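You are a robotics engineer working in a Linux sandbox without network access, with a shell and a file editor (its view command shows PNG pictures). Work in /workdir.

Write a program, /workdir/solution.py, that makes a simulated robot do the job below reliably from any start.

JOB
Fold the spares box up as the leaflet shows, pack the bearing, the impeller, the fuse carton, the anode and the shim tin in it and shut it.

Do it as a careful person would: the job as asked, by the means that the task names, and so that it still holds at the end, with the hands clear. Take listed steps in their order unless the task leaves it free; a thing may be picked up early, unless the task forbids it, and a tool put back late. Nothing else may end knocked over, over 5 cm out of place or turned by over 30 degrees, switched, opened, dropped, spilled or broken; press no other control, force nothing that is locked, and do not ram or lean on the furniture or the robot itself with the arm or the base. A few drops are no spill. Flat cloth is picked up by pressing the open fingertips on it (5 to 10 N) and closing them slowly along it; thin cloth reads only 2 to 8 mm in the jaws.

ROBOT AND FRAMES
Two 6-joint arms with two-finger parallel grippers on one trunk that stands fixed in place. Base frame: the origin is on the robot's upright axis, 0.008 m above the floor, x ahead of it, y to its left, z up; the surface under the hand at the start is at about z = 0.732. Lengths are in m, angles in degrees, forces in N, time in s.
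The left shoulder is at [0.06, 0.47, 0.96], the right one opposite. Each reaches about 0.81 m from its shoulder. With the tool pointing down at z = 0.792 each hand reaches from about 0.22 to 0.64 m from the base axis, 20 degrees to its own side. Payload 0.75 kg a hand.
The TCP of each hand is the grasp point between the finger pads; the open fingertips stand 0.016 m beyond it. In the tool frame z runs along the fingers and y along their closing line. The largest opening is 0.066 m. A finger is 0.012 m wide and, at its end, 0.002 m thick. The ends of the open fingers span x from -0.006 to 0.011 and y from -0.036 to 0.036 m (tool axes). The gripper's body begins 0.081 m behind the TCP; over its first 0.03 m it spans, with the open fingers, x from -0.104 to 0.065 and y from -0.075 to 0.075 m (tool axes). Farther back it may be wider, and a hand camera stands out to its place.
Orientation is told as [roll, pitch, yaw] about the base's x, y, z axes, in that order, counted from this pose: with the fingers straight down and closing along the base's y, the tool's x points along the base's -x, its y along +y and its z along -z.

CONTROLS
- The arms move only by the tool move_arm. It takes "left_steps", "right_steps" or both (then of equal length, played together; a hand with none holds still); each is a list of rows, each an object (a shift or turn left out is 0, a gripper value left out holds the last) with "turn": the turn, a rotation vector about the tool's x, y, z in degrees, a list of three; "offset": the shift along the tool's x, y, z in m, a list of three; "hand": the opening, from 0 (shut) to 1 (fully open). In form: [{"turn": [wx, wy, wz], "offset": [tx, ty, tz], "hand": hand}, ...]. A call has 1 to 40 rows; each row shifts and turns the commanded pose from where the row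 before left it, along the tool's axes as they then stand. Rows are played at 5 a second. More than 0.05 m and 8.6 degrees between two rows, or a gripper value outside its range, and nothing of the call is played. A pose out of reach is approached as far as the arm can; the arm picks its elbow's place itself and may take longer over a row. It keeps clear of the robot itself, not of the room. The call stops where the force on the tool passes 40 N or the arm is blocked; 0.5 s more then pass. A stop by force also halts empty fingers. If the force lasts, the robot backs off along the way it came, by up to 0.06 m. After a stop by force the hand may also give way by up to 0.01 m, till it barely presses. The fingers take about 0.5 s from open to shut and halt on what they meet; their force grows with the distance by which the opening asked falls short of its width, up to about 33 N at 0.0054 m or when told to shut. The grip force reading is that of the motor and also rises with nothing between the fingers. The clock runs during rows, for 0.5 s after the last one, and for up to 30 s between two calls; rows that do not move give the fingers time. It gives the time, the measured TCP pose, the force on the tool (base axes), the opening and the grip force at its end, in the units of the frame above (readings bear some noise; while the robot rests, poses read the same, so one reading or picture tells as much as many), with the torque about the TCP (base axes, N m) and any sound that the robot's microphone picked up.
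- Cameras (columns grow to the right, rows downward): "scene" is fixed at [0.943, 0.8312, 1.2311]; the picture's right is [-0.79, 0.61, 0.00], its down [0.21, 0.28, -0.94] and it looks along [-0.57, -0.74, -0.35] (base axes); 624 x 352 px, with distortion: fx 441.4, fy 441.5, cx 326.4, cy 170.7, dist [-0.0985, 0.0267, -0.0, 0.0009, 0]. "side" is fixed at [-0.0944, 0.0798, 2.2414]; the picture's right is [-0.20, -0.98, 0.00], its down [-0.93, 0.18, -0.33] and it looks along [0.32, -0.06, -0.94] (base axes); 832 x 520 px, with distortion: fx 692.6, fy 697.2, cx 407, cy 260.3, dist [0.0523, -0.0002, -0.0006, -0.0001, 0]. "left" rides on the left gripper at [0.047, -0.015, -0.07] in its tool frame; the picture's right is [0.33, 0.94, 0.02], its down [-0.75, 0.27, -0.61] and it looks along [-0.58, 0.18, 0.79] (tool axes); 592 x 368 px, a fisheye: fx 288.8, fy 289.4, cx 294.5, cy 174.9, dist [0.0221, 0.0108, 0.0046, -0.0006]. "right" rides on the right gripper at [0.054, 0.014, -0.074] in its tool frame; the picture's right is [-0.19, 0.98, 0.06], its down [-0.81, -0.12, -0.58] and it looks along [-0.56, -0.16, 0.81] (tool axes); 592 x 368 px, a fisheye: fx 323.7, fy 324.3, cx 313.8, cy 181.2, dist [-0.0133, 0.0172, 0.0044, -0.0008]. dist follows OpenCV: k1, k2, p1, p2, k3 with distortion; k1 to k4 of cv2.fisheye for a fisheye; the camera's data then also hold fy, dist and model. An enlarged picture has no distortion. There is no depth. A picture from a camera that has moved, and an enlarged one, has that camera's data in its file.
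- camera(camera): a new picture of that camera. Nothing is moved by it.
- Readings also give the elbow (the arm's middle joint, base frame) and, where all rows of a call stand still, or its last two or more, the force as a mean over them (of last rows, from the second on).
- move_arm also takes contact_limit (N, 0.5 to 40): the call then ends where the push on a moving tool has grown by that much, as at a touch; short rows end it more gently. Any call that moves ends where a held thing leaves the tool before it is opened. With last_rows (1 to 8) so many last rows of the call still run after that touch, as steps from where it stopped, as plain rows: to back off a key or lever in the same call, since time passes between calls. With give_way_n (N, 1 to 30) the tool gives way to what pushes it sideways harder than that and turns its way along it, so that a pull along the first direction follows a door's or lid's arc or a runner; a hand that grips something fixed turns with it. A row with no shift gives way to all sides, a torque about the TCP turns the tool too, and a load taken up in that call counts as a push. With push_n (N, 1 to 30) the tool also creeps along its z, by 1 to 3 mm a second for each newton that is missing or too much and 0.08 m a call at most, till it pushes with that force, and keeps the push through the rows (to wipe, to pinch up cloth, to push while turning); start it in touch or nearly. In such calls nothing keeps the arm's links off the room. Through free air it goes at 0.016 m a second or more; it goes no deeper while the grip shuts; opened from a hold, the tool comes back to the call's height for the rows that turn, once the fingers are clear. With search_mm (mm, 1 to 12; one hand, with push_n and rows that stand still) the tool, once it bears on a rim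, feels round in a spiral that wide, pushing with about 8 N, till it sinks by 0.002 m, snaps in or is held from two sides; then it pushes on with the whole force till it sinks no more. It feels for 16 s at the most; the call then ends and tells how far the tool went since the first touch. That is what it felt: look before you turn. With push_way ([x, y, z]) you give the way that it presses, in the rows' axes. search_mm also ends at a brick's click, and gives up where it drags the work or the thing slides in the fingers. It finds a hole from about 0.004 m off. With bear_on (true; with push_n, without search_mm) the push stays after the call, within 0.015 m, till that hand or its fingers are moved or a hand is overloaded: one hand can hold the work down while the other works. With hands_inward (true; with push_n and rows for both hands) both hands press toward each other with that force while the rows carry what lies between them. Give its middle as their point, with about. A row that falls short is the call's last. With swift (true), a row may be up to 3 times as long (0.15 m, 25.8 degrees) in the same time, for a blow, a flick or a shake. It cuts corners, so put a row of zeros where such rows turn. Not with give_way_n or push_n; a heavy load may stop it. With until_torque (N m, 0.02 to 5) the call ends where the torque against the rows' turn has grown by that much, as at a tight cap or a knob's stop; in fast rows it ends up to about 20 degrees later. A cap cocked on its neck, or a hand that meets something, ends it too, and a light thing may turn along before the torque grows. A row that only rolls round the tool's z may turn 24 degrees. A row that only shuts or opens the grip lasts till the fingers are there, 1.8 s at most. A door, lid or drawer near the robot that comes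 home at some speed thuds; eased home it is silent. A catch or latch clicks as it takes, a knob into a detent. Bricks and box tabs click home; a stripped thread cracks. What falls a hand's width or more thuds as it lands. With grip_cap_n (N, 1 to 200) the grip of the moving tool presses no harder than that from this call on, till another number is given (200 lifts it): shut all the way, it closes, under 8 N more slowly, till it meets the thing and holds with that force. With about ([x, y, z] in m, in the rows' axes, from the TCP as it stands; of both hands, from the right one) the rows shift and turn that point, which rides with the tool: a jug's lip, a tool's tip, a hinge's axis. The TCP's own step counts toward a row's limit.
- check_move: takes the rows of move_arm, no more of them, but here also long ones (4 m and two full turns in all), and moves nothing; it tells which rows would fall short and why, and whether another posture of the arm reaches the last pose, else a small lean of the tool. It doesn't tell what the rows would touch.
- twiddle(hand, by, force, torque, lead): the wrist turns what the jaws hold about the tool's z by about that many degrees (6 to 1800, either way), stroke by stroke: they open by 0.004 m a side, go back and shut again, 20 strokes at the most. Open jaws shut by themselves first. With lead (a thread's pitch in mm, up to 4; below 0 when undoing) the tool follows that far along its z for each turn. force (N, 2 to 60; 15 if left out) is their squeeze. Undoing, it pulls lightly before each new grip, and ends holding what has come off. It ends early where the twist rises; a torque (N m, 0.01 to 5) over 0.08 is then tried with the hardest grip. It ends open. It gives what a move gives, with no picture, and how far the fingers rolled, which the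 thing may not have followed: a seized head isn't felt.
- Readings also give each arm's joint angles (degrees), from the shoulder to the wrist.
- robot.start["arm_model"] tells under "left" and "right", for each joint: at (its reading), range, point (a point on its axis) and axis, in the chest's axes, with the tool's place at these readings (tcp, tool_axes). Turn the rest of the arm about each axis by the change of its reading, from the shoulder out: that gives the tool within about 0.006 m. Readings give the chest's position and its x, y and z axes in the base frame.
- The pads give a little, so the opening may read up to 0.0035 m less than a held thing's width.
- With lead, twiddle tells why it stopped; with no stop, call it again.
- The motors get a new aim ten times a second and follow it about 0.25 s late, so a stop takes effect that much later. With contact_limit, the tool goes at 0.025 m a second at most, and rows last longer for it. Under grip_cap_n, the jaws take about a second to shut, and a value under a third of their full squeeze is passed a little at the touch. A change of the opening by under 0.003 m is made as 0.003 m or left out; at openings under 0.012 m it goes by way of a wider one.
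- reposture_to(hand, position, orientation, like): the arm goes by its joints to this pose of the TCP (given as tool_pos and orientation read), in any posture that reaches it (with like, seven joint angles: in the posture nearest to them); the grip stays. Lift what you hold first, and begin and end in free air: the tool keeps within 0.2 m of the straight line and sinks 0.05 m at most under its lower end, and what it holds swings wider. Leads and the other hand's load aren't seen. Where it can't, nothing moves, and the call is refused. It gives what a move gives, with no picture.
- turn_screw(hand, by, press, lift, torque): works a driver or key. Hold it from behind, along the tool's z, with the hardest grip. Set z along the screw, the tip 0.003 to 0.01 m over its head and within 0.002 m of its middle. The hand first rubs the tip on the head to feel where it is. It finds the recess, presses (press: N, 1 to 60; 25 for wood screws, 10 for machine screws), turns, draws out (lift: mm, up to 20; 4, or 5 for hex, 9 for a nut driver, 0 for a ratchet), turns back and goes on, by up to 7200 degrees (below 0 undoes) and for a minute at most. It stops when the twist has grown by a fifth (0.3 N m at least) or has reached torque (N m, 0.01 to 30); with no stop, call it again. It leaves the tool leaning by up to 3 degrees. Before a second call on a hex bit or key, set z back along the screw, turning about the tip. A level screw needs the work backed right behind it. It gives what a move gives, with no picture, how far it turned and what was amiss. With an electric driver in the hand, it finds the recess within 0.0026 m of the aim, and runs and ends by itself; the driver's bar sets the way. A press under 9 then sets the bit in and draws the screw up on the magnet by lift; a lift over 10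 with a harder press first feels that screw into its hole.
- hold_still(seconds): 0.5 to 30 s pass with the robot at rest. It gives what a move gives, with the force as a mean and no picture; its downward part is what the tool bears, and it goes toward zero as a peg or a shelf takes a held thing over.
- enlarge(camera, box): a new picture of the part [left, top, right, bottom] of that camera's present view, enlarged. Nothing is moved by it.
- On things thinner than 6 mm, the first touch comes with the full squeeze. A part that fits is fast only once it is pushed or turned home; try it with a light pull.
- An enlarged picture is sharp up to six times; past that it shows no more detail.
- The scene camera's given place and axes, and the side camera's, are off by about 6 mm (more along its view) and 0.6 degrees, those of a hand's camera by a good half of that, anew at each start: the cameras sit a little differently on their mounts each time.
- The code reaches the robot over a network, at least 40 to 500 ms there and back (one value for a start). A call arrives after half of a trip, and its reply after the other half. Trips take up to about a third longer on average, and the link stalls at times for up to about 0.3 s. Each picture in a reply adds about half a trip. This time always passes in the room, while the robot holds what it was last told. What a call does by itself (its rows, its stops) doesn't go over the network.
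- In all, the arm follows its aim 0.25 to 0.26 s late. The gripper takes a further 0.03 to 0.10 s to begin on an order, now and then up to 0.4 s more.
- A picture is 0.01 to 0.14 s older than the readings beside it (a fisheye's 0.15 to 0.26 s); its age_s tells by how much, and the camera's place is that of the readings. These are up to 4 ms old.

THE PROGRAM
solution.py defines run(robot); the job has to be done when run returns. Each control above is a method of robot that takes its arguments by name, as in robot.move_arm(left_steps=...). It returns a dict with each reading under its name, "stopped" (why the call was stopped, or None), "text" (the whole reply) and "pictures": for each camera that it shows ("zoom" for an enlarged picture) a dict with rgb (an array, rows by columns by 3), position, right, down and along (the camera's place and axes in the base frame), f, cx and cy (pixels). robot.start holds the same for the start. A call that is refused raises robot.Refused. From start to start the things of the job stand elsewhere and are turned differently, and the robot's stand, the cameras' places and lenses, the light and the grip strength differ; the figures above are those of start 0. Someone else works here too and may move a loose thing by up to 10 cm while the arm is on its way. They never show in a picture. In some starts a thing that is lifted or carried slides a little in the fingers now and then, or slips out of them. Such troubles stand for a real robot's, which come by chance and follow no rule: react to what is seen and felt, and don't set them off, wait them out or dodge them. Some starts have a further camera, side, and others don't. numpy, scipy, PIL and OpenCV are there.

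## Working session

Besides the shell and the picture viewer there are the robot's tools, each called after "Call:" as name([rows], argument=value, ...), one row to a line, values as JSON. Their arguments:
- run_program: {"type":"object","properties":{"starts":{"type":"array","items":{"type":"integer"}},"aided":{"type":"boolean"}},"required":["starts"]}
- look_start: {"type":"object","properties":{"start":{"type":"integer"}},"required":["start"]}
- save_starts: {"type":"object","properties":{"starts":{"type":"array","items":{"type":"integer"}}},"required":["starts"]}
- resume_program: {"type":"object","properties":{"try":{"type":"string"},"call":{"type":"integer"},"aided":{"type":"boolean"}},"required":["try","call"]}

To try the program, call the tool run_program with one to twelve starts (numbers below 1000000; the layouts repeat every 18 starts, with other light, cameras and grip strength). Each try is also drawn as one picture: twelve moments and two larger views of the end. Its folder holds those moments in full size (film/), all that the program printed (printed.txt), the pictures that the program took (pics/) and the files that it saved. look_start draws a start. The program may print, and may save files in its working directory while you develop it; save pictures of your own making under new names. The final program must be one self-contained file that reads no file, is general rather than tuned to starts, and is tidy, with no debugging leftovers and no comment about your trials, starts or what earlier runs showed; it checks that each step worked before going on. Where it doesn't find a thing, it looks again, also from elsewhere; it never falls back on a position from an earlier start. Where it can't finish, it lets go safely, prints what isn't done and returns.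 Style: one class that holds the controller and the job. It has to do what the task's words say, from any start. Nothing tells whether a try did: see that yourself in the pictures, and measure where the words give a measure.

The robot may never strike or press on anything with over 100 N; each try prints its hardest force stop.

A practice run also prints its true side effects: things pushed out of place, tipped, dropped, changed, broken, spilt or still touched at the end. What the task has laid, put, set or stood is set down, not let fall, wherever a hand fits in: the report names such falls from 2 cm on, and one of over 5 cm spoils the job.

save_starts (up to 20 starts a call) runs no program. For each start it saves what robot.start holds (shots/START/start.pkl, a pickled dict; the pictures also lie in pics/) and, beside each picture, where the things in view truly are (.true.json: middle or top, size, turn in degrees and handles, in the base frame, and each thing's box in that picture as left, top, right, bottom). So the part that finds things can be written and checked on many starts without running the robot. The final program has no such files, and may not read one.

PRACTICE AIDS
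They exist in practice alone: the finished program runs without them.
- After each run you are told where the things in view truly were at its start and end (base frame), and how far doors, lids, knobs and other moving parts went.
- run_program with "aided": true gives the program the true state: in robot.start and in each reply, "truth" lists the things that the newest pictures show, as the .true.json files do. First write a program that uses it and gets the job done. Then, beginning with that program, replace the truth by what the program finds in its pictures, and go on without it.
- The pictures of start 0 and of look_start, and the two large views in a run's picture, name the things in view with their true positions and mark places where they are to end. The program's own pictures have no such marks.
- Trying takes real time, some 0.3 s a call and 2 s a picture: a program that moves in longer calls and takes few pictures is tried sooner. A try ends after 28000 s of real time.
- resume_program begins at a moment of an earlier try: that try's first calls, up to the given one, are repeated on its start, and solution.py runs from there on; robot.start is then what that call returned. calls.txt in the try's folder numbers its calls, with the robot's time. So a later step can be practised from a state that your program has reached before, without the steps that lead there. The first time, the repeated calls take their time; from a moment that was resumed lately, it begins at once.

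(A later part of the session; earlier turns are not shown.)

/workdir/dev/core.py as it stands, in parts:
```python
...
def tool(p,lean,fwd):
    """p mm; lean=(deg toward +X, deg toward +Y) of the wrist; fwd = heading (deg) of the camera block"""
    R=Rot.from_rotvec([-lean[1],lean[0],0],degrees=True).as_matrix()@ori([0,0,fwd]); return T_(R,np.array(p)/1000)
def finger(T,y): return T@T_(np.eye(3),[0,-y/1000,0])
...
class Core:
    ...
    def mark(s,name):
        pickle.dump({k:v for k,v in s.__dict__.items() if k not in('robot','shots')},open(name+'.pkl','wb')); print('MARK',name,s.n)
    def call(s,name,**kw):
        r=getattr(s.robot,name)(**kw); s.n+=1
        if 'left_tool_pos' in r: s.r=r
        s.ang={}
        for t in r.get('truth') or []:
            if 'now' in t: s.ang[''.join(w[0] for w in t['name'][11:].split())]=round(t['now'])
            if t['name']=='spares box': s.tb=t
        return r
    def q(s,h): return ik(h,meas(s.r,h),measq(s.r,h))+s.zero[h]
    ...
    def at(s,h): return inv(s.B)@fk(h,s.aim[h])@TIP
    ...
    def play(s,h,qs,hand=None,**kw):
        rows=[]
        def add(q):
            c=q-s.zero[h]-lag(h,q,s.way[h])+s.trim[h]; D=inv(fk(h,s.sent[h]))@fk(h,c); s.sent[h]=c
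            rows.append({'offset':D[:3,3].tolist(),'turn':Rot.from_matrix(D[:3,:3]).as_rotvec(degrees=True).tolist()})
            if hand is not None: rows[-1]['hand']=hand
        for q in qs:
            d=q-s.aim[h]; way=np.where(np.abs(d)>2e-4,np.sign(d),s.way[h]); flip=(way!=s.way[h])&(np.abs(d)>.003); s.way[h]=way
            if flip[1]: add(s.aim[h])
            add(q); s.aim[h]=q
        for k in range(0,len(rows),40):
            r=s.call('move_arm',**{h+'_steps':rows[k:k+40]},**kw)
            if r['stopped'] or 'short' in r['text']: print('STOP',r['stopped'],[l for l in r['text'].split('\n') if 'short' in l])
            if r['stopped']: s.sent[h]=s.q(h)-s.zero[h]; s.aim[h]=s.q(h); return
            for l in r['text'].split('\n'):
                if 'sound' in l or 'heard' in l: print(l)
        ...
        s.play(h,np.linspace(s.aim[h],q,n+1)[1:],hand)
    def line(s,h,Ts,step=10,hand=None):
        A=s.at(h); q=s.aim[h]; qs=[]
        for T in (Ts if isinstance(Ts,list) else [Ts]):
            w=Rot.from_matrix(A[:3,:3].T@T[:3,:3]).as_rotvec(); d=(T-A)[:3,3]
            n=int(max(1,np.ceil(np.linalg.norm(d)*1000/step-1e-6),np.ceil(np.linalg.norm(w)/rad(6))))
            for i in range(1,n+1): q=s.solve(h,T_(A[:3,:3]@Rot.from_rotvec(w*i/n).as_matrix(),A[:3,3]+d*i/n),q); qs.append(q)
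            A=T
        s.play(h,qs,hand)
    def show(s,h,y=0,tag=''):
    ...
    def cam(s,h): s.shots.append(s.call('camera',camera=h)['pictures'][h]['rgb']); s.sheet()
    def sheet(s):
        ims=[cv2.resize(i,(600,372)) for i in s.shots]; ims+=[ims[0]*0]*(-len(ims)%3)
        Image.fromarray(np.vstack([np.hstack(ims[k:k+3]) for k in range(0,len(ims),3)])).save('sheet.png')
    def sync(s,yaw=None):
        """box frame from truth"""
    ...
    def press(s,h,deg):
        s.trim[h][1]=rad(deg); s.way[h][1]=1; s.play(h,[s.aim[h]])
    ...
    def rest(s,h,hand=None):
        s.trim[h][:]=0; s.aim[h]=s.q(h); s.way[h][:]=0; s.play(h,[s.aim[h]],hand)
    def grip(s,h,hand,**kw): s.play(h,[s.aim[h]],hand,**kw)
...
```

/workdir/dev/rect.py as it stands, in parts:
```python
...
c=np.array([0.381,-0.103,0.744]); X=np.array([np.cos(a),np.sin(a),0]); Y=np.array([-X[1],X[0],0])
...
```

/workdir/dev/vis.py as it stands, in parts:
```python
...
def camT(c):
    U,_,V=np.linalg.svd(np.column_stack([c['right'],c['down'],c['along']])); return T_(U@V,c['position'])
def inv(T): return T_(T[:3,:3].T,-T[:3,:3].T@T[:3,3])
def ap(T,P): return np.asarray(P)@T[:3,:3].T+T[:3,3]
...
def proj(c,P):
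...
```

Call:
resume_program(try="013_start9", call=48, aided=true)

```text
start 9: the program crashed; ended at 139 s after 44 calls; force stops 1, the hardest at 40 N; side effects: sb box left side is still touched; sb box left back ear is still touched; picture: runs/017_start9/film.png
truly, at the start (base frame, m): spares box middle [0.381, -0.103, 0.743], turned 21.0 degrees; bearing middle [0.384, -0.399, 0.752], turned 77.0 degrees; spares box inside top [0.38, -0.101, 0.744], turned 21.0 degrees; impeller middle [0.495, -0.364, 0.752], turned 123.0 degrees; fuse carton middle [0.675, -0.428, 0.751], turned -122.0 degrees; anode middle [0.54, 0.221, 0.751], turned 127.0 degrees; shim tin middle [0.339, 0.292, 0.752], turned -120.0 degrees; spares box lid middle [0.308, 0.091, 0.743], turned to 0.0 degrees (shut 90.0, open 0.0); spares box back wall middle [0.343, -0.003, 0.743], turned to -0.0 degrees (shut 90.0, open 0.0); spares box inner wall middle [0.438, -0.254, 0.743], turned to -0.0 degrees (shut 90.0, open 0.0); spares box right lid wing middle [0.411, 0.133, 0.743], turned to 0.0 degrees (shut 90.0, open 0.0); spares box wall top middle [0.428, -0.228, 0.743], turned to -0.0 degrees (shut 90.0, open 0.0); spares box left front ear middle [0.305, -0.246, 0.743], turned to -0.0 degrees (shut 90.0, open 0.0); spares box right back ear middle [0.457, 0.039, 0.743], turned to 0.0 degrees (shut 90.0, open 0.0); spares box front wall middle [0.418, -0.202, 0.743], turned to -0.0 degrees (shut 90.0, open 0.0); spares box lid flap middle [0.274, 0.182, 0.743], turned to 0.0 degrees (shut 90.0, open 0.0)
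truly, at the end (base frame, m): spares box middle [0.394, -0.076, 0.743], turned 22.0 degrees; bearing middle [0.384, -0.399, 0.752], turned 77.0 degrees; spares box inside top [0.393, -0.074, 0.745], turned 22.0 degrees; impeller middle [0.495, -0.364, 0.752], turned 123.0 degrees; fuse carton middle [0.675, -0.428, 0.751], turned -122.0 degrees; anode middle [0.54, 0.221, 0.751], turned 127.0 degrees; shim tin middle [0.339, 0.292, 0.752], turned -120.0 degrees; spares box left side middle [0.307, -0.111, 0.768], turned to 97.2 degrees (shut 90.0, open 0.0); spares box left back ear middle [0.258, -0.02, 0.769], turned to -25.1 degrees (shut 90.0, open 0.0); spares box back wall middle [0.354, 0.023, 0.743], turned to 0.1 degrees (shut 90.0, open 0.0); spares box left front ear middle [0.348, -0.21, 0.768], turned to 0.0 degrees (shut 90.0, open 0.0); spares box lid middle [0.316, 0.116, 0.743], turned to -0.0 degrees (shut 90.0, open 0.0); spares box left lid wing middle [0.212, 0.077, 0.743], turned to 0.0 degrees (shut 90.0, open 0.0); spares box front wall middle [0.434, -0.174, 0.743], turned to -0.0 degrees (shut 90.0, open 0.0); spares box wall top middle [0.444, -0.2, 0.743], turned to 0.0 degrees (shut 90.0, open 0.0); spares box right back ear middle [0.466, 0.068, 0.743], turned to 0.4 degrees (shut 90.0, open 0.0)
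truly, parts that move: spares box lid turns from 90 (shut) to 0 (open) degrees: 0 at the start, 0 to 0.3 on the way, -0 at the end; spares box back wall turns from 90 (shut) to 0 (open) degrees: -0 at the start, -0.1 to 0.2 on the way, 0.1 at the end; spares box inner wall turns from 90 (shut) to 0 (open) degrees: -0 at the start, -0 to -0 on the way, 0 at the end; spares box right lid wing turns from 90 (shut) to 0 (open) degrees: 0 at the start, 0 to 0 on the way, 0 at the end; spares box wall top turns from 90 (shut) to 0 (open) degrees: -0 at the start, -0 to -0 on the way, 0 at the end; spares box left front ear turns from 90 (shut) to 0 (open) degrees: -0 at the start, -0 to -0 on the way, 0 at the end; spares box right back ear turns from 90 (shut) to 0 (open) degrees: 0 at the start, 0 to 0.5 on the way, 0.4 at the end; spares box front wall turns from 90 (shut) to 0 (open) degrees: -0 at the start, -0 to 0.1 on the way, -0 at the end
STOP stopped in row 1 (left hand): the force on the tool passed its limit at 40 N (the readings are from after the stop); the commanded pose is now the measured one []
('rest', 55, 39.8, 10.9, 8, 0) ('open', 29, 53.0, 0.1, -5, 0) ('up', 29, 53.0, 0.0, -4, 0) ('down', 29, 65.9, 0.1, 12, 0) MARK c 58
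(0, 29, 54.6, 7.1, 16, 0) (10, 46, 43.7, 3.8, 10, 0) (20, 56, 37.4, 6.2, 11, 0) (30, 67, 36.3, 7.4, 14, 0) ('lift', 77, 22.2, 4.6, -8, 0) ('shut', 97, 9.4, 9.9, -6, 0) ('open', 54, 65.9, 0.0, -7, 0) ('off', 54, 65.9, 0.1, -3, 0) MARK d 69
('in', 54, 65.9, 0.0, 4, 0) (50, 54, 50.3, 0.0, 5, 0) (35, 56, 35.5, 0.3, 4, 0) (20, 66, 20.7, 0.5, 4, 0) (10, 73, 10.1, 0.8, 2, 0) (0, 84, 2.0, 19.7, 4, 0) 
(0, 86, 2.3, 20.5, 0, 0) ('free', 54, 65.9, 0.0, -6, 0) 
(15, 101, 2.3, 20.7, 2, 0) ('free', 55, 65.9, 0.0, -7, 0) 
(30, 116, 2.3, 21.3, 4, 0) ('free', 71, 65.9, 0.1, -6, 0) 
(45, 130, 2.3, 21.6, 3, 0) ('free', 77, 65.9, 0.0, -5, 0) Traceback (most recent call last):
  File "<frozen runpy>", line 203, in _run_module_as_main
  File "<frozen runpy>", line 88, in _run_code
  File "solution.py", line 20, in run
    s.grip(h,0); s.line(h,Q(a)); print(); rec(a); s.line(h,Q(max(-5,a-35)),hand=.6); s.grip(h,1); rec('free')
                 ~~~~~~^^^^^^^^
  File "/workdir/dev/core.py", line 68, in line
    for i in range(1,n+1): q=s.solve(h,T_(A[:3,:3]@Rot.from_rotvec(w*i/n).as_matrix(),A[:3,3]+d*i/n),q); qs.append(q)
                             ~~~~~~~^^^^^^^^^^^^^^^^^^^^^^^^^^^^^^^^^^^^^^^^^^^^^^^^^^^^^^^^^^^^^^^^^^^
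  File "/workdir/dev/core.py", line 42, in solve
    if q is None or (q<QLO+.03).any() or (q>QHI-.03).any(): raise Exception(f'reach {h} {T[:3,3]} {q if q is None else np.degrees(q)}')
                                                            ^^^^^^^^^^^^^^^^^^^^^^^^^^^^^^^^^^^^^^^^^^^^^^^^^^^^^^^^^^^^^^^^^^^^^^^^^^^
Exception: reach right [-0.089 -0.01   0.008] [ 45.092  68.651  45.539  19.428 111.426 -66.437]
```

```bash
cd /workdir
cat > solution.py <<'E'
import sys; sys.path.insert(0,'/workdir/dev')
from core import *
def run(robot):
    s=Core(robot,'/workdir/runs/012_start9/a.pkl'); h='right'; g=-1; n='ls'
    W=lambda:s.r['right_opening']*1000
    P=lambda x,z,l,w:finger(tool([g*x,-10,z],[-g*l,0],90),g*w/2)
    def rec(a): print((a,[t['now'] for t in s.r['truth'] if t['name'].endswith('left side')],round(W(),1),s.r['right_grip_force']),(s.B[:3,:3].T@s.r['right_force']).round(),np.degrees(s.q(h)-s.aim[h]).round(1))
    def z(): s.shots.append(s.call('enlarge',camera=h,box=[325,105,425,167])['pictures']['zoom']['rgb']); s.shots[-1]=(255*(s.shots[-1]/255)**.55).astype('u1'); s.sheet()
    s.line(h,[P(85,14,-2,66),P(85,4,-2,66)],hand=1); s.press(h,1.5); rec('p')
    s.grip(h,0,grip_cap_n=8); rec(0); w=W(); z()
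    for a in (1,6,10,12,14,16,18):
        s.line(h,P(118-w/2,3,a,W())); rec(a)
        if len(s.shots)<6: z()
        if a==6: s.call('hold_still',seconds=15); rec('15s'); z()
E
python3 dev/dry.py
```

```text
dry ok
```

Call:
resume_program(try="012_start9", call=3, aided=true)

```text
start 9: the program ran to its end; ended at 42 s after 17 calls; force stops 0; side effects: sb box is still touched; picture: runs/018_start9/film.png
truly, at the start (base frame, m): spares box middle [0.381, -0.103, 0.743], turned 21.0 degrees; bearing middle [0.384, -0.399, 0.752], turned 77.0 degrees; spares box inside top [0.38, -0.101, 0.744], turned 21.0 degrees; impeller middle [0.495, -0.364, 0.752], turned 123.0 degrees; fuse carton middle [0.675, -0.428, 0.751], turned -122.0 degrees; anode middle [0.54, 0.221, 0.751], turned 127.0 degrees; shim tin middle [0.339, 0.292, 0.752], turned -120.0 degrees; spares box lid middle [0.308, 0.091, 0.743], turned to 0.0 degrees (shut 90.0, open 0.0); spares box back wall middle [0.343, -0.003, 0.743], turned to -0.0 degrees (shut 90.0, open 0.0); spares box inner wall middle [0.438, -0.254, 0.743], turned to -0.0 degrees (shut 90.0, open 0.0); spares box right lid wing middle [0.411, 0.133, 0.743], turned to 0.0 degrees (shut 90.0, open 0.0); spares box wall top middle [0.428, -0.228, 0.743], turned to -0.0 degrees (shut 90.0, open 0.0); spares box left front ear middle [0.305, -0.246, 0.743], turned to -0.0 degrees (shut 90.0, open 0.0); spares box right back ear middle [0.457, 0.039, 0.743], turned to 0.0 degrees (shut 90.0, open 0.0); spares box front wall middle [0.418, -0.202, 0.743], turned to -0.0 degrees (shut 90.0, open 0.0); spares box lid flap middle [0.274, 0.182, 0.743], turned to 0.0 degrees (shut 90.0, open 0.0)
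truly, at the end (base frame, m): spares box middle [0.37, -0.109, 0.743], turned 19.0 degrees; bearing middle [0.384, -0.399, 0.752], turned 77.0 degrees; spares box inside top [0.369, -0.107, 0.744], turned 19.0 degrees; impeller middle [0.495, -0.364, 0.752], turned 123.0 degrees; fuse carton middle [0.675, -0.428, 0.751], turned -122.0 degrees; anode middle [0.54, 0.221, 0.751], turned 127.0 degrees; shim tin middle [0.339, 0.292, 0.752], turned -120.0 degrees; spares box left side middle [0.256, -0.149, 0.744], turned to 2.4 degrees (shut 90.0, open 0.0); spares box left front ear middle [0.291, -0.25, 0.744], turned to 0.0 degrees (shut 90.0, open 0.0); spares box left back ear middle [0.221, -0.049, 0.744], turned to 0.0 degrees (shut 90.0, open 0.0); spares box front wall middle [0.405, -0.209, 0.743], turned to 0.0 degrees (shut 90.0, open 0.0); spares box back wall middle [0.335, -0.008, 0.743], turned to 0.0 degrees (shut 90.0, open 0.0); spares box wall top middle [0.414, -0.235, 0.743], turned to -0.0 degrees (shut 90.0, open 0.0); spares box inner wall middle [0.423, -0.261, 0.743], turned to -0.0 degrees (shut 90.0, open 0.0); spares box right side middle [0.484, -0.068, 0.743], turned to 0.0 degrees (shut 90.0, open 0.0); spares box left lid wing middle [0.195, 0.053, 0.743], turned to 0.0 degrees (shut 90.0, open 0.0)
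truly, parts that move: spares box lid turns from 90 (shut) to 0 (open) degrees: 0 at the start, 0 to 0 on the way, 0 at the end; spares box back wall turns from 90 (shut) to 0 (open) degrees: -0 at the start, -0 to -0 on the way, 0 at the end; spares box inner wall turns from 90 (shut) to 0 (open) degrees: -0 at the start, -0 to -0 on the way, -0 at the end; spares box right lid wing turns from 90 (shut) to 0 (open) degrees: 0 at the start, 0 to 0 on the way, 0 at the end; spares box wall top turns from 90 (shut) to 0 (open) degrees: -0 at the start, -0 to -0 on the way, -0 at the end; spares box left front ear turns from 90 (shut) to 0 (open) degrees: -0 at the start, -0 to -0 on the way, 0 at the end; spares box right back ear turns from 90 (shut) to 0 (open) degrees: 0 at the start, 0 to 0 on the way, 0 at the end; spares box front wall turns from 90 (shut) to 0 (open) degrees: -0 at the start, -0 to -0 on the way, 0 at the end
('p', [0.0], 65.5, 0.0) [-2.  0. 18.] [ 0.1  0.3 -0.   0.1 -0.2 -0.1]
(0, [0.0], 56.9, 5.8) [-4. -6. 14.] [-0.1  0.3  0.  -0.2 -0.6 -0.3]
(1, [3.6], 56.9, 5.1) [-10.  -9.  16.] [-0.   0.2 -0.1 -0.3 -0.3 -0.1]
(6, [9.5], 56.6, 9.1) [-8. -6. 14.] [-0.1  0.2 -0.1 -0.2 -0.2 -0.3]
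('15s', [9.5], 56.6, 8.4) [-7. -6. 14.] [-0.   0.2 -0.1 -0.2 -0.2 -0.2]
(10, [14.1], 56.2, 7.5) [-8. -7. 15.] [-0.1  0.2 -0.1 -0.2 -0.3 -0.2]
(12, [16.9], 55.8, 6.9) [-10.  -8.  16.] [-0.2  0.3 -0.4  0.1  0.2 -0.4]
(14, [2.4], 53.8, 0.0) [-7. -7. 15.] [-0.3  0.3 -0.2  0.2  0.  -0.4]
(16, [2.4], 40.2, 0.4) [-5. -6. 11.] [-0.3  0.7 -0.7  0.2  0.3 -0.1]
(18, [2.4], 14.8, 0.2) [-2. -3. 10.] [-0.4  0.9 -0.5  0.5  0.4 -0.2]
```

View /workdir/runs/018_start9/sheet.png

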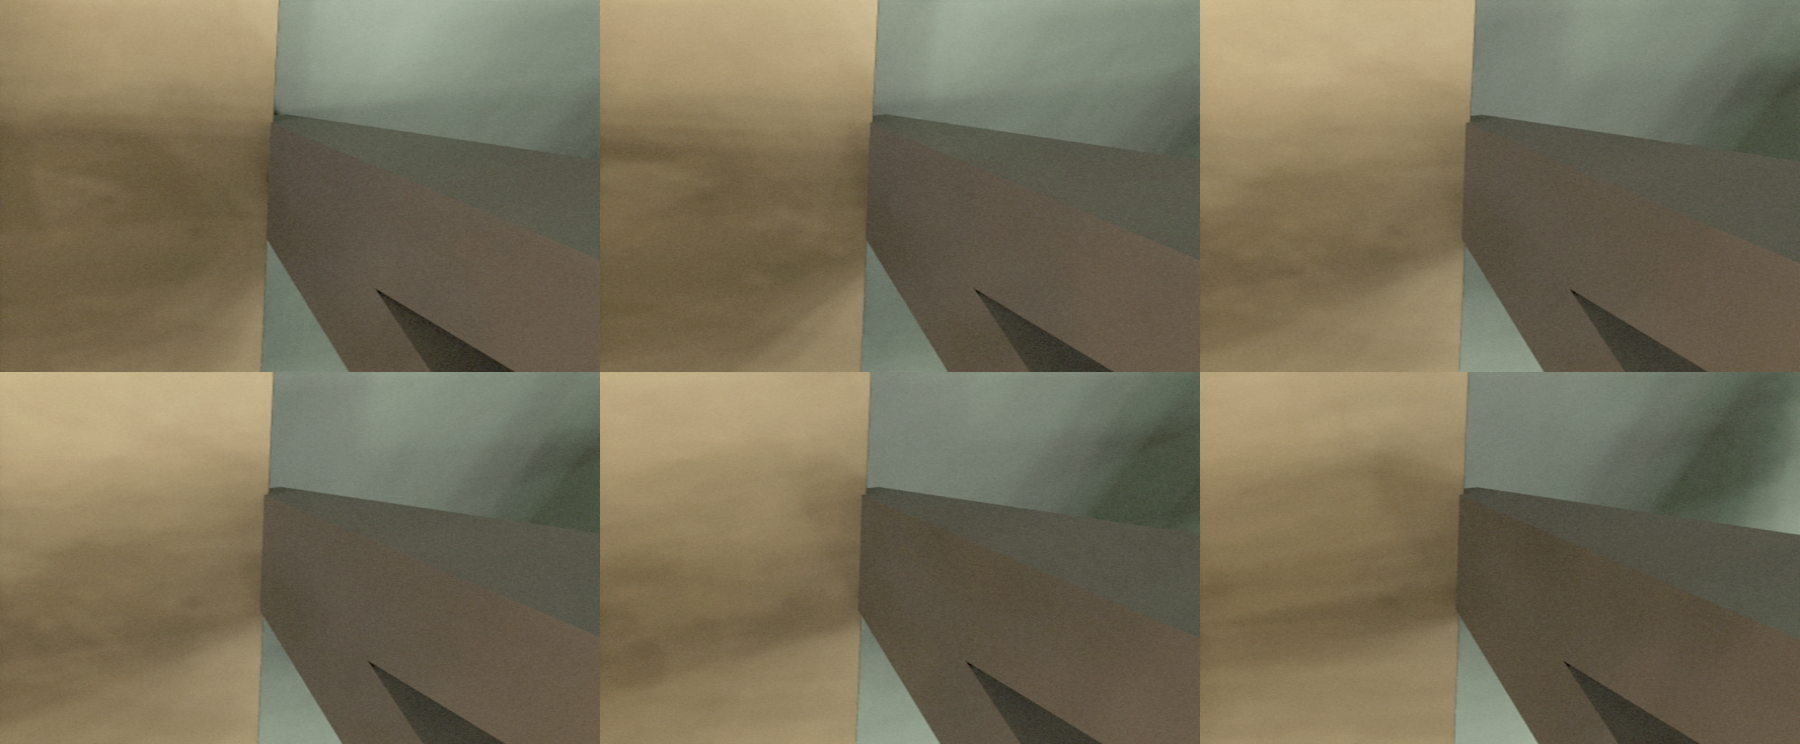

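```bash
cd /workdir && cat > solution.py <<'E'
import sys; sys.path.insert(0,'/workdir/dev')
from core import *
def run(robot):
    s=Core(robot,'/workdir/runs/012_start9/a.pkl'); h='right'
    W=lambda:s.r['right_opening']*1000
    for g,n,cap in((-1,'ls',10),(1,'rs',10)):
        P=lambda x,z,l,w:finger(tool([g*x,-30,z],[-g*l,0],90),g*w/2)
        def rec(a): print((a,s.ang.get(n),round(W(),1),s.r['right_grip_force']),(s.B[:3,:3].T@s.r['right_force']).round(),round(ap(inv(s.B),s.tb['centre'])[0]*1000))
        s.line(h,[P(85,70,-2,66),P(85,14,-2,66),P(85,4,-2,66)],hand=1); s.press(h,1.8 if g<0 else 2.3)
        s.grip(h,0,grip_cap_n=cap); rec(0); w=W()
        for a in (-2,3,8,14,20,26,34,42):
            s.line(h,P(118-w/2-8-.4*a,3,a,w)); rec(a)
            if W()<w-12: break
        s.rest(h); A=s.at(h); s.line(h,T_(np.eye(3),[0,0,.008])@A); s.grip(h,1); rec('open')
        s.line(h,P(76,70,0,66)); rec('off'); s.sync(); s.mark(n)
E
python3 dev/dry.py
```

```text
dry ok
```

Call:
resume_program(try="012_start9", call=3, aided=true)

```text
start 9: the program ran to its end; ended at 52 s after 22 calls; force stops 0; side effects: none; picture: runs/019_start9/film.png
truly, at the start (base frame, m): spares box middle [0.381, -0.103, 0.743], turned 21.0 degrees; bearing middle [0.384, -0.399, 0.752], turned 77.0 degrees; spares box inside top [0.38, -0.101, 0.744], turned 21.0 degrees; impeller middle [0.495, -0.364, 0.752], turned 123.0 degrees; fuse carton middle [0.675, -0.428, 0.751], turned -122.0 degrees; anode middle [0.54, 0.221, 0.751], turned 127.0 degrees; shim tin middle [0.339, 0.292, 0.752], turned -120.0 degrees; spares box lid middle [0.308, 0.091, 0.743], turned to 0.0 degrees (shut 90.0, open 0.0); spares box back wall middle [0.343, -0.003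, 0.743], turned to -0.0 degrees (shut 90.0, open 0.0); spares box inner wall middle [0.438, -0.254, 0.743], turned to -0.0 degrees (shut 90.0, open 0.0); spares box right lid wing middle [0.411, 0.133, 0.743], turned to 0.0 degrees (shut 90.0, open 0.0); spares box wall top middle [0.428, -0.228, 0.743], turned to -0.0 degrees (shut 90.0, open 0.0); spares box left front ear middle [0.305, -0.246, 0.743], turned to -0.0 degrees (shut 90.0, open 0.0); spares box right back ear middle [0.457, 0.039, 0.743], turned to 0.0 degrees (shut 90.0, open 0.0); spares box front wall middle [0.418, -0.202, 0.743], turned to -0.0 degrees (shut 90.0, open 0.0); spares box lid flap middle [0.274, 0.182, 0.743], turned to 0.0 degrees (shut 90.0, open 0.0)
truly, at the end (base frame, m): spares box middle [0.379, -0.102, 0.743], turned 20.0 degrees; bearing middle [0.384, -0.399, 0.752], turned 77.0 degrees; spares box inside top [0.378, -0.101, 0.745], turned 20.0 degrees; impeller middle [0.495, -0.364, 0.752], turned 123.0 degrees; fuse carton middle [0.675, -0.428, 0.751], turned -122.0 degrees; anode middle [0.54, 0.221, 0.751], turned 127.0 degrees; shim tin middle [0.339, 0.292, 0.752], turned -120.0 degrees; spares box right side middle [0.493, -0.062, 0.743], turned to 0.9 degrees (shut 90.0, open 0.0); spares box right front ear middle [0.529, -0.163, 0.743], turned to 0.0 degrees (shut 90.0, open 0.0); leaflet middle [0.642, -0.085, 0.874], turned -76.0 degrees; spares box right back ear middle [0.457, 0.038, 0.743], turned to 0.0 degrees (shut 90.0, open 0.0); spares box front wall middle [0.414, -0.202, 0.743], turned to 0.0 degrees (shut 90.0, open 0.0); spares box wall top middle [0.424, -0.229, 0.743], turned to -0.0 degrees (shut 90.0, open 0.0); spares box back wall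 middle [0.343, -0.002, 0.743], turned to 0.0 degrees (shut 90.0, open 0.0); spares box inner wall middle [0.433, -0.254, 0.743], turned to -0.0 degrees (shut 90.0, open 0.0); spares box right lid wing middle [0.412, 0.133, 0.743], turned to 0.0 degrees (shut 90.0, open 0.0)
truly, parts that move: spares box lid turns from 90 (shut) to 0 (open) degrees: 0 at the start, 0 to 0 on the way, 0 at the end; spares box back wall turns from 90 (shut) to 0 (open) degrees: -0 at the start, -0 to -0 on the way, 0 at the end; spares box inner wall turns from 90 (shut) to 0 (open) degrees: -0 at the start, -0 to -0 on the way, -0 at the end; spares box right lid wing turns from 90 (shut) to 0 (open) degrees: 0 at the start, 0 to 0 on the way, 0 at the end; spares box wall top turns from 90 (shut) to 0 (open) degrees: -0 at the start, -0 to -0 on the way, -0 at the end; spares box left front ear turns from 90 (shut) to 0 (open) degrees: -0 at the start, -0 to -0 on the way, 0 at the end; spares box right back ear turns from 90 (shut) to 0 (open) degrees: 0 at the start, 0 to 0 on the way, 0 at the end; spares box front wall turns from 90 (shut) to 0 (open) degrees: -0 at the start, -0 to -0 on the way, 0 at the end
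(0, 0, 57.3, 9.7) [-0.  0. 17.] -1
(-2, 1, 56.2, 9.5) [-17.  -9.  23.] 3
(3, 7, 56.2, 8.0) [-16. -10.  22.] 3
(8, 12, 55.0, 9.1) [-18.  -8.  23.] 5
(14, 0, 33.5, 0.0) [-4. -5. 12.] 3
('open', 0, 65.5, 0.0) [ 9.  5. -6.] 1
('off', 0, 65.5, 0.0) [11.  8. -3.] 1
MARK ls 15
(0, 0, 58.9, 9.0) [17.  9. 22.] 2
(-2, 1, 55.8, 9.0) [27. 10.  6.] -2
(3, 1, 44.5, 1.0) [11.  5.  7.] -4
('open', 1, 65.9, 0.0) [18.  8. -6.] -2
('off', 1, 65.9, 0.1) [ 2.  2. -6.] -2
MARK rs 25
```

```bash
cd /workdir && python3 - <<'E'
s=open('dev/core.py').read()
s=s.replace("s.way[h]); flip=","s.way[h])\n            if s.trim[h][1]: way[1]=1\n            flip=")
open('dev/core.py','w').write(s)
E
cat > solution.py <<'E'
import sys; sys.path.insert(0,'/workdir/dev')
from core import *
def run(robot):
    s=Core(robot,'/workdir/runs/012_start9/a.pkl'); h='right'
    W=lambda:s.r['right_opening']*1000
    for g,n,cap in((-1,'ls',17),(1,'rs',17)):
        P=lambda x,z,l,w:finger(tool([g*x,-30,z],[-g*l,0],90),g*w/2)
        def rec(a): print((a,s.ang.get(n),round(W(),1),s.r['right_grip_force']),(s.B[:3,:3].T@s.r['right_force']).round(),round(ap(inv(s.B),s.tb['centre'])[0]*1000))
        s.line(h,[P(83,70,-2,66),P(83,14,-2,66),P(83,4,-2,66)],hand=1); s.press(h,2.4 if g<0 else 3.2)
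        s.grip(h,0,grip_cap_n=cap); rec(0); w=W()
        for a in (3,8,14,20,26,34,42):
            s.line(h,P(116-w/2-1-.15*a,3,a,w)); rec(a)
            if W()<w-18: break
        s.rest(h); A=s.at(h); s.line(h,T_(np.eye(3),[0,0,.008])@A); s.grip(h,1); rec('open')
        s.line(h,P(76,70,0,66)); rec('off'); s.sync(); s.mark(n)
E
python3 dev/dry.py
```

```text
dry ok
```

Call:
resume_program(try="012_start9", call=3, aided=true)

```text
start 9: the program ran to its end; ended at 55 s after 25 calls; force stops 0; side effects: none; picture: runs/020_start9/film.png
truly, at the start (base frame, m): spares box middle [0.381, -0.103, 0.743], turned 21.0 degrees; bearing middle [0.384, -0.399, 0.752], turned 77.0 degrees; spares box inside top [0.38, -0.101, 0.744], turned 21.0 degrees; impeller middle [0.495, -0.364, 0.752], turned 123.0 degrees; fuse carton middle [0.675, -0.428, 0.751], turned -122.0 degrees; anode middle [0.54, 0.221, 0.751], turned 127.0 degrees; shim tin middle [0.339, 0.292, 0.752], turned -120.0 degrees; spares box lid middle [0.308, 0.091, 0.743], turned to 0.0 degrees (shut 90.0, open 0.0); spares box back wall middle [0.343, -0.003, 0.743], turned to -0.0 degrees (shut 90.0, open 0.0); spares box inner wall middle [0.438, -0.254, 0.743], turned to -0.0 degrees (shut 90.0, open 0.0); spares box right lid wing middle [0.411, 0.133, 0.743], turned to 0.0 degrees (shut 90.0, open 0.0); spares box wall top middle [0.428, -0.228, 0.743], turned to -0.0 degrees (shut 90.0, open 0.0); spares box left front ear middle [0.305, -0.246, 0.743], turned to -0.0 degrees (shut 90.0, open 0.0); spares box right back ear middle [0.457, 0.039, 0.743], turned to 0.0 degrees (shut 90.0, open 0.0); spares box front wall middle [0.418, -0.202, 0.743], turned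 to -0.0 degrees (shut 90.0, open 0.0); spares box lid flap middle [0.274, 0.182, 0.743], turned to 0.0 degrees (shut 90.0, open 0.0)
truly, at the end (base frame, m): spares box middle [0.377, -0.108, 0.743], turned 19.0 degrees; bearing middle [0.384, -0.399, 0.752], turned 77.0 degrees; spares box inside top [0.376, -0.106, 0.745], turned 19.0 degrees; impeller middle [0.495, -0.364, 0.752], turned 123.0 degrees; fuse carton middle [0.675, -0.428, 0.751], turned -122.0 degrees; anode middle [0.54, 0.221, 0.751], turned 127.0 degrees; shim tin middle [0.339, 0.292, 0.752], turned -120.0 degrees; spares box right side middle [0.49, -0.068, 0.748], turned to 11.6 degrees (shut 90.0, open 0.0); spares box right front ear middle [0.526, -0.169, 0.748], turned to 0.0 degrees (shut 90.0, open 0.0); spares box right back ear middle [0.455, 0.032, 0.748], turned to 0.0 degrees (shut 90.0, open 0.0); spares box front wall middle [0.412, -0.208, 0.743], turned to 0.0 degrees (shut 90.0, open 0.0); leaflet middle [0.642, -0.085, 0.874], turned -76.0 degrees; spares box wall top middle [0.421, -0.234, 0.743], turned to -0.0 degrees (shut 90.0, open 0.0); spares box back wall middle [0.341, -0.007, 0.743], turned to -0.0 degrees (shut 90.0, open 0.0); spares box inner wall middle [0.43, -0.26, 0.743], turned to -0.0 degrees (shut 90.0, open 0.0); spares box left side middle [0.262, -0.148, 0.746], turned to 6.7 degrees (shut 90.0, open 0.0)
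truly, parts that move: spares box lid turns from 90 (shut) to 0 (open) degrees: 0 at the start, 0 to 0 on the way, 0 at the end; spares box back wall turns from 90 (shut) to 0 (open) degrees: -0 at the start, -0 to -0 on the way, -0 at the end; spares box inner wall turns from 90 (shut) to 0 (open) degrees: -0 at the start, -0 to -0 on the way, -0 at the end; spares box right lid wing turns from 90 (shut) to 0 (open) degrees: 0 at the start, 0 to 0 on the way, 0 at the end; spares box wall top turns from 90 (shut) to 0 (open) degrees: -0 at the start, -0 to -0 on the way, -0 at the end; spares box left front ear turns from 90 (shut) to 0 (open) degrees: -0 at the start, -0 to -0 on the way, 0 at the end; spares box right back ear turns from 90 (shut) to 0 (open) degrees: 0 at the start, 0 to 0 on the way, 0 at the end; spares box front wall turns from 90 (shut) to 0 (open) degrees: -0 at the start, -0 to -0 on the way, 0 at the end
(0, 0, 59.3, 16.1) [-4. -3. 24.] -1
(3, 6, 58.9, 15.4) [-14. -10.  25.] -1
(8, 13, 58.5, 16.1) [-15. -10.  26.] -1
(14, 21, 57.7, 16.4) [-14. -10.  25.] -1
(20, 7, 16.4, 0.0) [ 0. -1. 10.] -13
('open', 7, 65.9, 0.0) [11.  6. -8.] -16
('off', 7, 65.9, 0.2) [12.  7. -3.] -16
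MARK ls 15
(0, 0, 61.6, 15.8) [-6. -2. 27.] 1
(3, 6, 61.2, 15.5) [15.  6. 29.] 1
(8, 14, 60.8, 15.5) [14.  6. 29.] 1
(14, 21, 60.5, 16.1) [ 9.  4. 29.] 1
(20, 29, 59.3, 15.3) [ 8.  3. 29.] 1
(26, 12, 15.6, 0.0) [-1.  2. 20.] 10
('open', 12, 65.5, 0.0) [ 7.  4. -7.] 11
('off', 12, 65.9, 0.0) [-21.  -9.   0.] 10
MARK rs 28
```

```bash
cd /workdir
cat dev/rect.py | head -30; cat > dev/top.py <<'E'
from vis import *
import pickle,sys
from PIL import Image
ims=[]
for k in range(18):
    st=pickle.load(open(f'../shots/{k}/start.pkl','rb')); c=st['pictures']['side']
    x,y=np.meshgrid(np.arange(.85,.1,-.003),np.arange(.6,-.75,-.003),indexing='ij')
    uv=proj(c,ap(inv(camT(c)),np.stack([x,y,x*0+.742],-1))).astype('f4')
    im=cv2.remap(c['rgb'],uv[...,0],uv[...,1],1); im=(255*(im/255)**.7).astype('u1')
    p=lambda x,y:(int((.6-y)/.003),int((.85-x)/.003))
    cv2.line(im,p(.17,.6),p(.17,-.6),(255,0,0)); cv2.putText(im,str(k),(5,20),0,.7,(255,255,0),2)
    for yy in(.47,-.47): cv2.circle(im,p(.06,yy),int(.56/.003),(0,200,255))
    ims.append(im)
Image.fromarray(np.vstack([np.hstack((ims+[im*0]*2)[k:k+4]) for k in range(0,20,4)])).save('top.png')
E
cd dev && python3 top.py
```

```text
import json,glob,numpy as np,cv2
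from PIL import Image
fs=sorted(glob.glob('runs/004_start9/pics/*zoom.png'))
a=np.radians(20.6)
c=np.array([0.381,-0.103,0.744]); X=np.array([np.cos(a),np.sin(a),0]); Y=np.array([-X[1],X[0],0])
S=3000
ys=np.arange(0.35,-0.21,-1/S); xs=np.arange(0.17,-0.17,-1/S)
G=c+xs[:,None,None]*X+ys[None,:,None]*Y
out=np.zeros(G.shape); w=np.zeros(G.shape[:2])
for f in fs[:6]:
    m=json.load(open(f[:-3]+'json')); im=np.array(Image.open(f).convert('RGB'))
    d=G-m['position']; z=d@m['along']; u=(m['cx']+m['f']*(d@m['right'])/z).astype('f4'); v=(m['cy']+m['f']*(d@m['down'])/z).astype('f4')
    ok=(u>1)&(v>1)&(u<im.shape[1]-2)&(v<im.shape[0]-2)
    out+=cv2.remap(im,u,v,1)*ok[...,None]; w+=ok
out=(out/np.maximum(w,1)[...,None]).astype('u1')
Image.fromarray(out).save('dev/blank.png')
ims=[np.array(Image.open(f).convert('RGB').resize((624,390))) for f in fs[6:]]
Image.fromarray(np.hstack([np.vstack(ims[4*k:4*k+4]) for k in range(3)])).save('dev/l1.png')
```

View /workdir/dev/top.png

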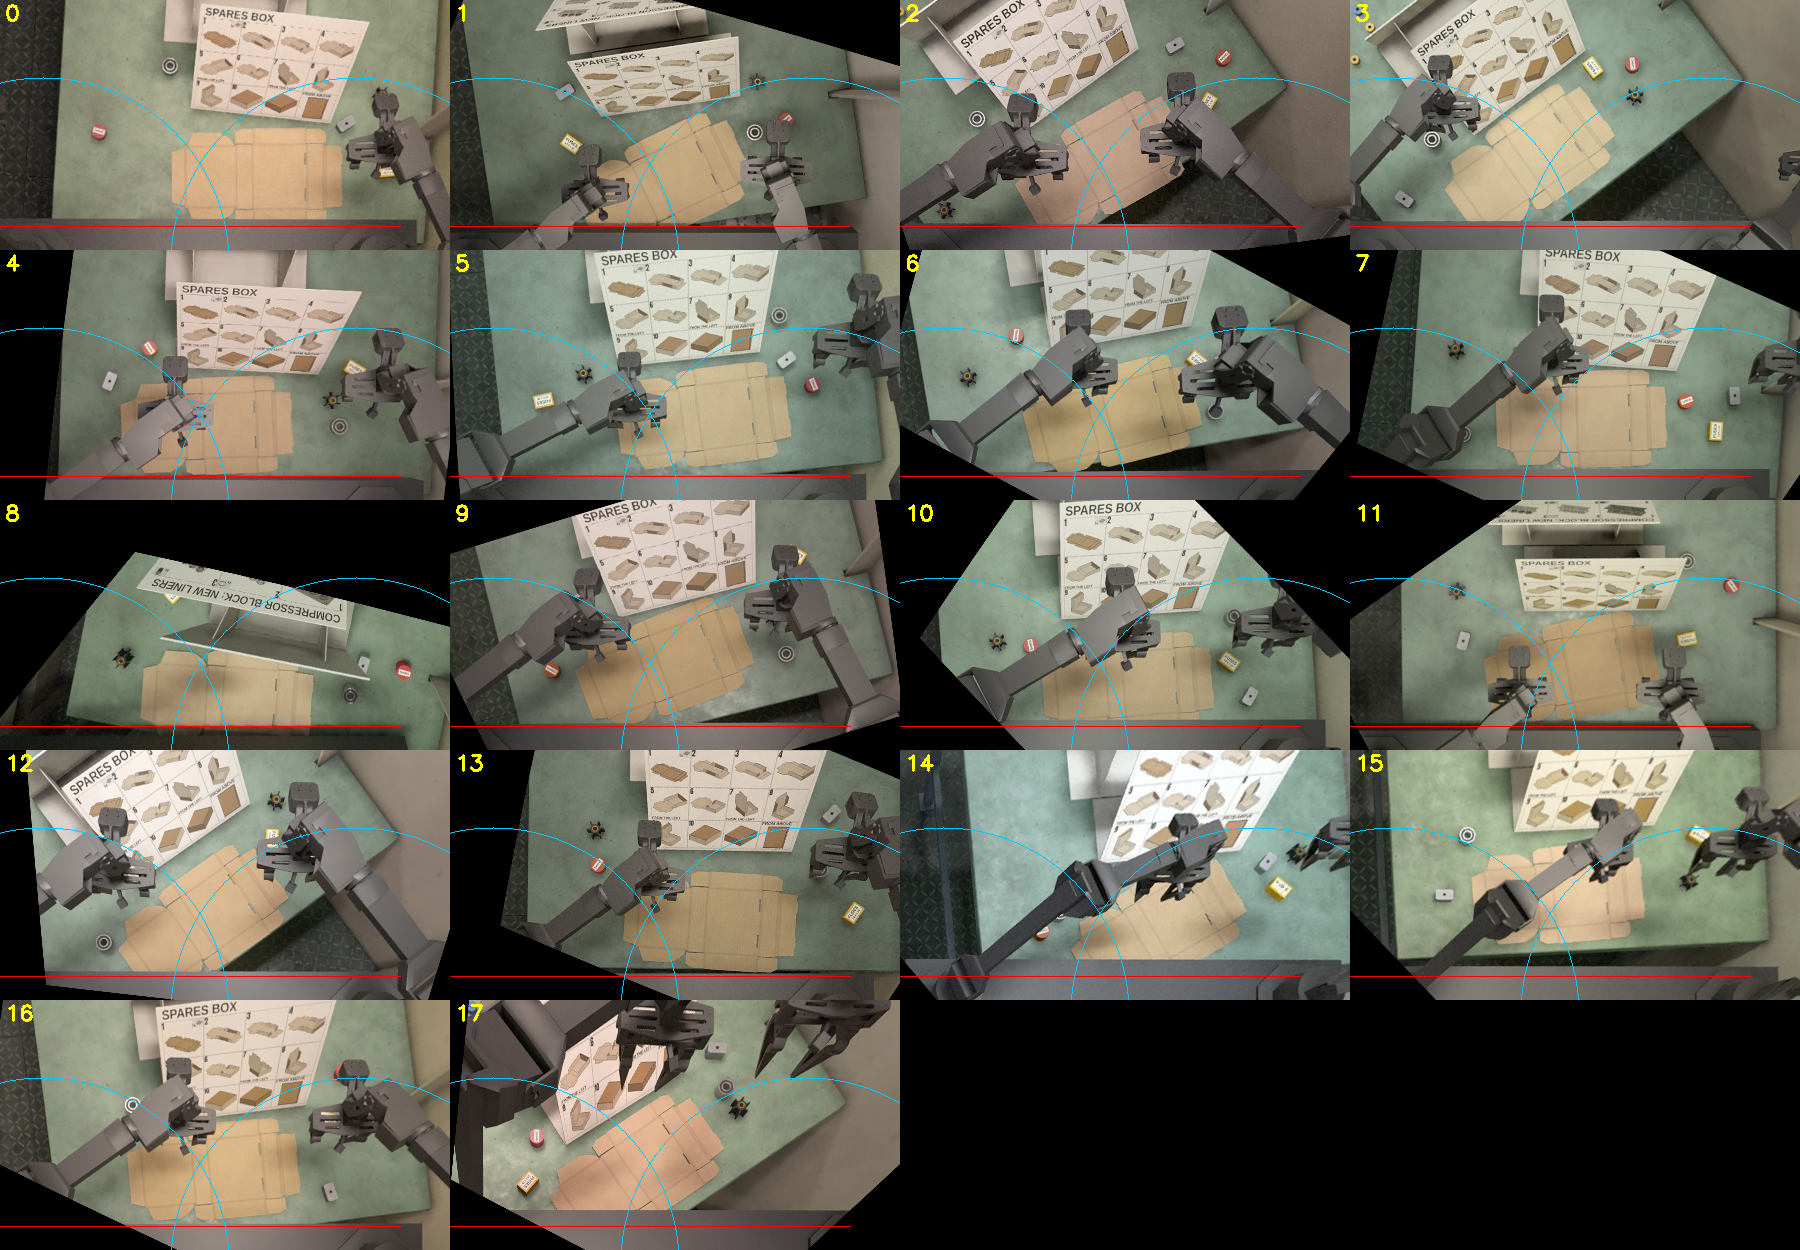

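```bash
cd /workdir
cat > solution.py <<'E'
import sys; sys.path.insert(0,'/workdir/dev')
from core import *
def run(robot):
    s=Core(robot,'/workdir/runs/020_start9/rs.pkl'); h='right'
    W=lambda:s.r['right_opening']*1000
    for g,n,th in((1,'rs',12),(-1,'ls',7)):
        P=lambda d,z,l,w:finger(tool([g*(96.6-d),-40,z],[-g*l,0],90),g*w/2)
        def rec(a): print(f"{a}:{s.ang.get(n)} w{W():.0f} N{s.r['right_grip_force']:.0f} P{s.r['right_force'][2]:.0f} x{ap(inv(s.B),s.tb['centre'])[0]*1000:.0f}",end=' | ')
        for k in range(5):
            d=66-49*np.cos(rad(th))-4; d=min(d,38)
            s.line(h,[P(d,75,-2,66),P(d,14,-2,66),P(d,4,-2,66)],hand=1); s.press(h,(2.4 if g<0 else 3.2)*(1 if th<22 else .7))
            if th<22:
                s.grip(h,0,grip_cap_n=17); rec(0); w=W()
                for a in (14,26,38):
                    s.line(h,P(d-33+w/2+1+.15*a,3,a,w)); rec(a)
                    if W()<w-18: break
            else:
                s.line(h,P(d+3,3,30,66),grip_cap_n=12); rec(30)
                for w in (45,25,12): s.line(h,P(d+3,3,30,w),hand=w/66); rec(w)
                s.cam(h)
            s.rest(h); A=s.at(h); s.line(h,T_(np.eye(3),[0,0,.006])@A); s.grip(h,1)
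            s.line(h,[P(d,60,10,66),P(d,75,0,66)]); rec('off'); th=s.ang.get(n,th+30); s.sync(); s.mark(n+str(k))
            if th>87: break
E
python3 dev/dry.py
```

```text
dry ok
```

Call:
resume_program(try="020_start9", call=28, aided=true)

```text
start 9: the program crashed; ended at 79 s after 13 calls; force stops 0; side effects: sb box is still touched; picture: runs/021_start9/film.png
truly, at the start (base frame, m): spares box middle [0.381, -0.103, 0.743], turned 21.0 degrees; bearing middle [0.384, -0.399, 0.752], turned 77.0 degrees; spares box inside top [0.38, -0.101, 0.744], turned 21.0 degrees; impeller middle [0.495, -0.364, 0.752], turned 123.0 degrees; fuse carton middle [0.675, -0.428, 0.751], turned -122.0 degrees; anode middle [0.54, 0.221, 0.751], turned 127.0 degrees; shim tin middle [0.339, 0.292, 0.752], turned -120.0 degrees; spares box lid middle [0.308, 0.091, 0.743], turned to 0.0 degrees (shut 90.0, open 0.0); spares box back wall middle [0.343, -0.003, 0.743], turned to -0.0 degrees (shut 90.0, open 0.0); spares box inner wall middle [0.438, -0.254, 0.743], turned to -0.0 degrees (shut 90.0, open 0.0); spares box right lid wing middle [0.411, 0.133, 0.743], turned to 0.0 degrees (shut 90.0, open 0.0); spares box wall top middle [0.428, -0.228, 0.743], turned to -0.0 degrees (shut 90.0, open 0.0); spares box left front ear middle [0.305, -0.246, 0.743], turned to -0.0 degrees (shut 90.0, open 0.0); spares box right back ear middle [0.457, 0.039, 0.743], turned to 0.0 degrees (shut 90.0, open 0.0); spares box front wall middle [0.418, -0.202, 0.743], turned to -0.0 degrees (shut 90.0, open 0.0); spares box lid flap middle [0.274, 0.182, 0.743], turned to 0.0 degrees (shut 90.0, open 0.0)
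truly, at the end (base frame, m): spares box middle [0.367, -0.11, 0.743], turned 20.0 degrees; bearing middle [0.384, -0.399, 0.752], turned 77.0 degrees; spares box inside top [0.366, -0.109, 0.744], turned 20.0 degrees; impeller middle [0.495, -0.364, 0.752], turned 123.0 degrees; fuse carton middle [0.675, -0.428, 0.751], turned -122.0 degrees; anode middle [0.54, 0.221, 0.751], turned 127.0 degrees; shim tin middle [0.339, 0.292, 0.752], turned -120.0 degrees; spares box right side middle [0.478, -0.071, 0.755], turned to 29.4 degrees (shut 90.0, open 0.0); spares box right front ear middle [0.514, -0.172, 0.755], turned to -0.0 degrees (shut 90.0, open 0.0); spares box front wall middle [0.402, -0.21, 0.743], turned to 0.0 degrees (shut 90.0, open 0.0); spares box right back ear middle [0.443, 0.029, 0.755], turned to 0.0 degrees (shut 90.0, open 0.0); spares box wall top middle [0.412, -0.237, 0.743], turned to -0.0 degrees (shut 90.0, open 0.0); leaflet middle [0.642, -0.085, 0.874], turned -76.0 degrees; spares box inner wall middle [0.421, -0.263, 0.743], turned to -0.0 degrees (shut 90.0, open 0.0); spares box back wall middle [0.331, -0.01, 0.743], turned to -0.0 degrees (shut 90.0, open 0.0); spares box left side middle [0.253, -0.151, 0.746], turned to 6.7 degrees (shut 90.0, open 0.0)
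truly, parts that move: spares box lid turns from 90 (shut) to 0 (open) degrees: 0 at the start, 0 to 0 on the way, 0 at the end; spares box back wall turns from 90 (shut) to 0 (open) degrees: -0 at the start, -0 to -0 on the way, -0 at the end; spares box inner wall turns from 90 (shut) to 0 (open) degrees: -0 at the start, -0 to -0 on the way, -0 at the end; spares box right lid wing turns from 90 (shut) to 0 (open) degrees: 0 at the start, 0 to 0 on the way, 0 at the end; spares box wall top turns from 90 (shut) to 0 (open) degrees: -0 at the start, -0 to -0 on the way, -0 at the end; spares box left front ear turns from 90 (shut) to 0 (open) degrees: -0 at the start, -0 to -0 on the way, 0 at the end; spares box right back ear turns from 90 (shut) to 0 (open) degrees: 0 at the start, 0 to 0 on the way, 0 at the end; spares box front wall turns from 90 (shut) to 0 (open) degrees: -0 at the start, -0 to 0.1 on the way, 0 at the end
0:12 w58 N16 P27 x2 | 14:34 w56 N16 P30 x2 | 26:43 w44 N12 P21 x-3 | 38:55 w43 N15 P14 x-6 | off:29 w66 N0 P-0 x-10 | MARK rs0 39
Traceback (most recent call last):
  File "solution.py", line 18, in run
    s.line(h,P(d+3,3,30,66),grip_cap_n=12); rec(30)
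    ~~~~~~^^^^^^^^^^^^^^^^^^^^^^^^^^^^^^^^
TypeError: Core.line() got an unexpected keyword argument 'grip_cap_n'
```

```bash
cd /workdir
sed -i 's/def line(s,h,Ts,step=10,hand=None):/def line(s,h,Ts,step=10,hand=None,**kw):/; s/        s.play(h,qs,hand)$/        s.play(h,qs,hand,**kw)/' dev/core.py
cat > solution.py <<'E'
import sys; sys.path.insert(0,'/workdir/dev')
from core import *
def run(robot):
    s=Core(robot,'/workdir/runs/012_start9/a.pkl'); h='right'
    W=lambda:s.r['right_opening']*1000
    for g,n,th in((-1,'ls',0),(1,'rs',0)):
        P=lambda d,z,l,w:finger(tool([g*(96.6-d),-55,z],[-g*l,0],90),g*w/2)
        def rec(a): print(f"{a}:{s.ang.get(n)} w{W():.0f} N{s.r['right_grip_force']:.0f} P{s.r['right_force'][2]:.0f} x{ap(inv(s.B),s.tb['centre'])[0]*1000:.0f}",end=' | ')
        for k in range(5):
            d=66-49*np.cos(rad(th))-4; d=min(d,38)
            s.line(h,[P(d,75,-2,66),P(d,14,-2,66),P(d,4,-2,66)],hand=1); s.press(h,(2.6 if g<0 else 3.2)*(1 if th<17 else .7))
            if th<17:
                s.grip(h,0,grip_cap_n=12 if th<6 else 9); rec(0); w=W()
                for a in (14,24,32,38):
                    s.line(h,P(d+w/2-33+1+.15*a,3,a,w)); rec(a)
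                    if W()<w-18: break
            else:
                s.line(h,P(d+3,3,30,66),grip_cap_n=9); rec(30)
                for w in (50,35,20,10): s.line(h,P(d+3,3,30,w),hand=w/66); rec(w)
                s.cam(h)
            s.rest(h); A=s.at(h); s.line(h,T_(np.eye(3),[0,0,.006])@A); s.line(h,P(d,20,25,66),hand=1)
            s.line(h,[P(d,60,10,66),P(d,75,0,66)]); rec('off'); th=s.ang.get(n,th+30); s.sync(); s.mark(n+str(k))
            if th>87: break
E
python3 dev/dry.py
```

```text
dry ok
```

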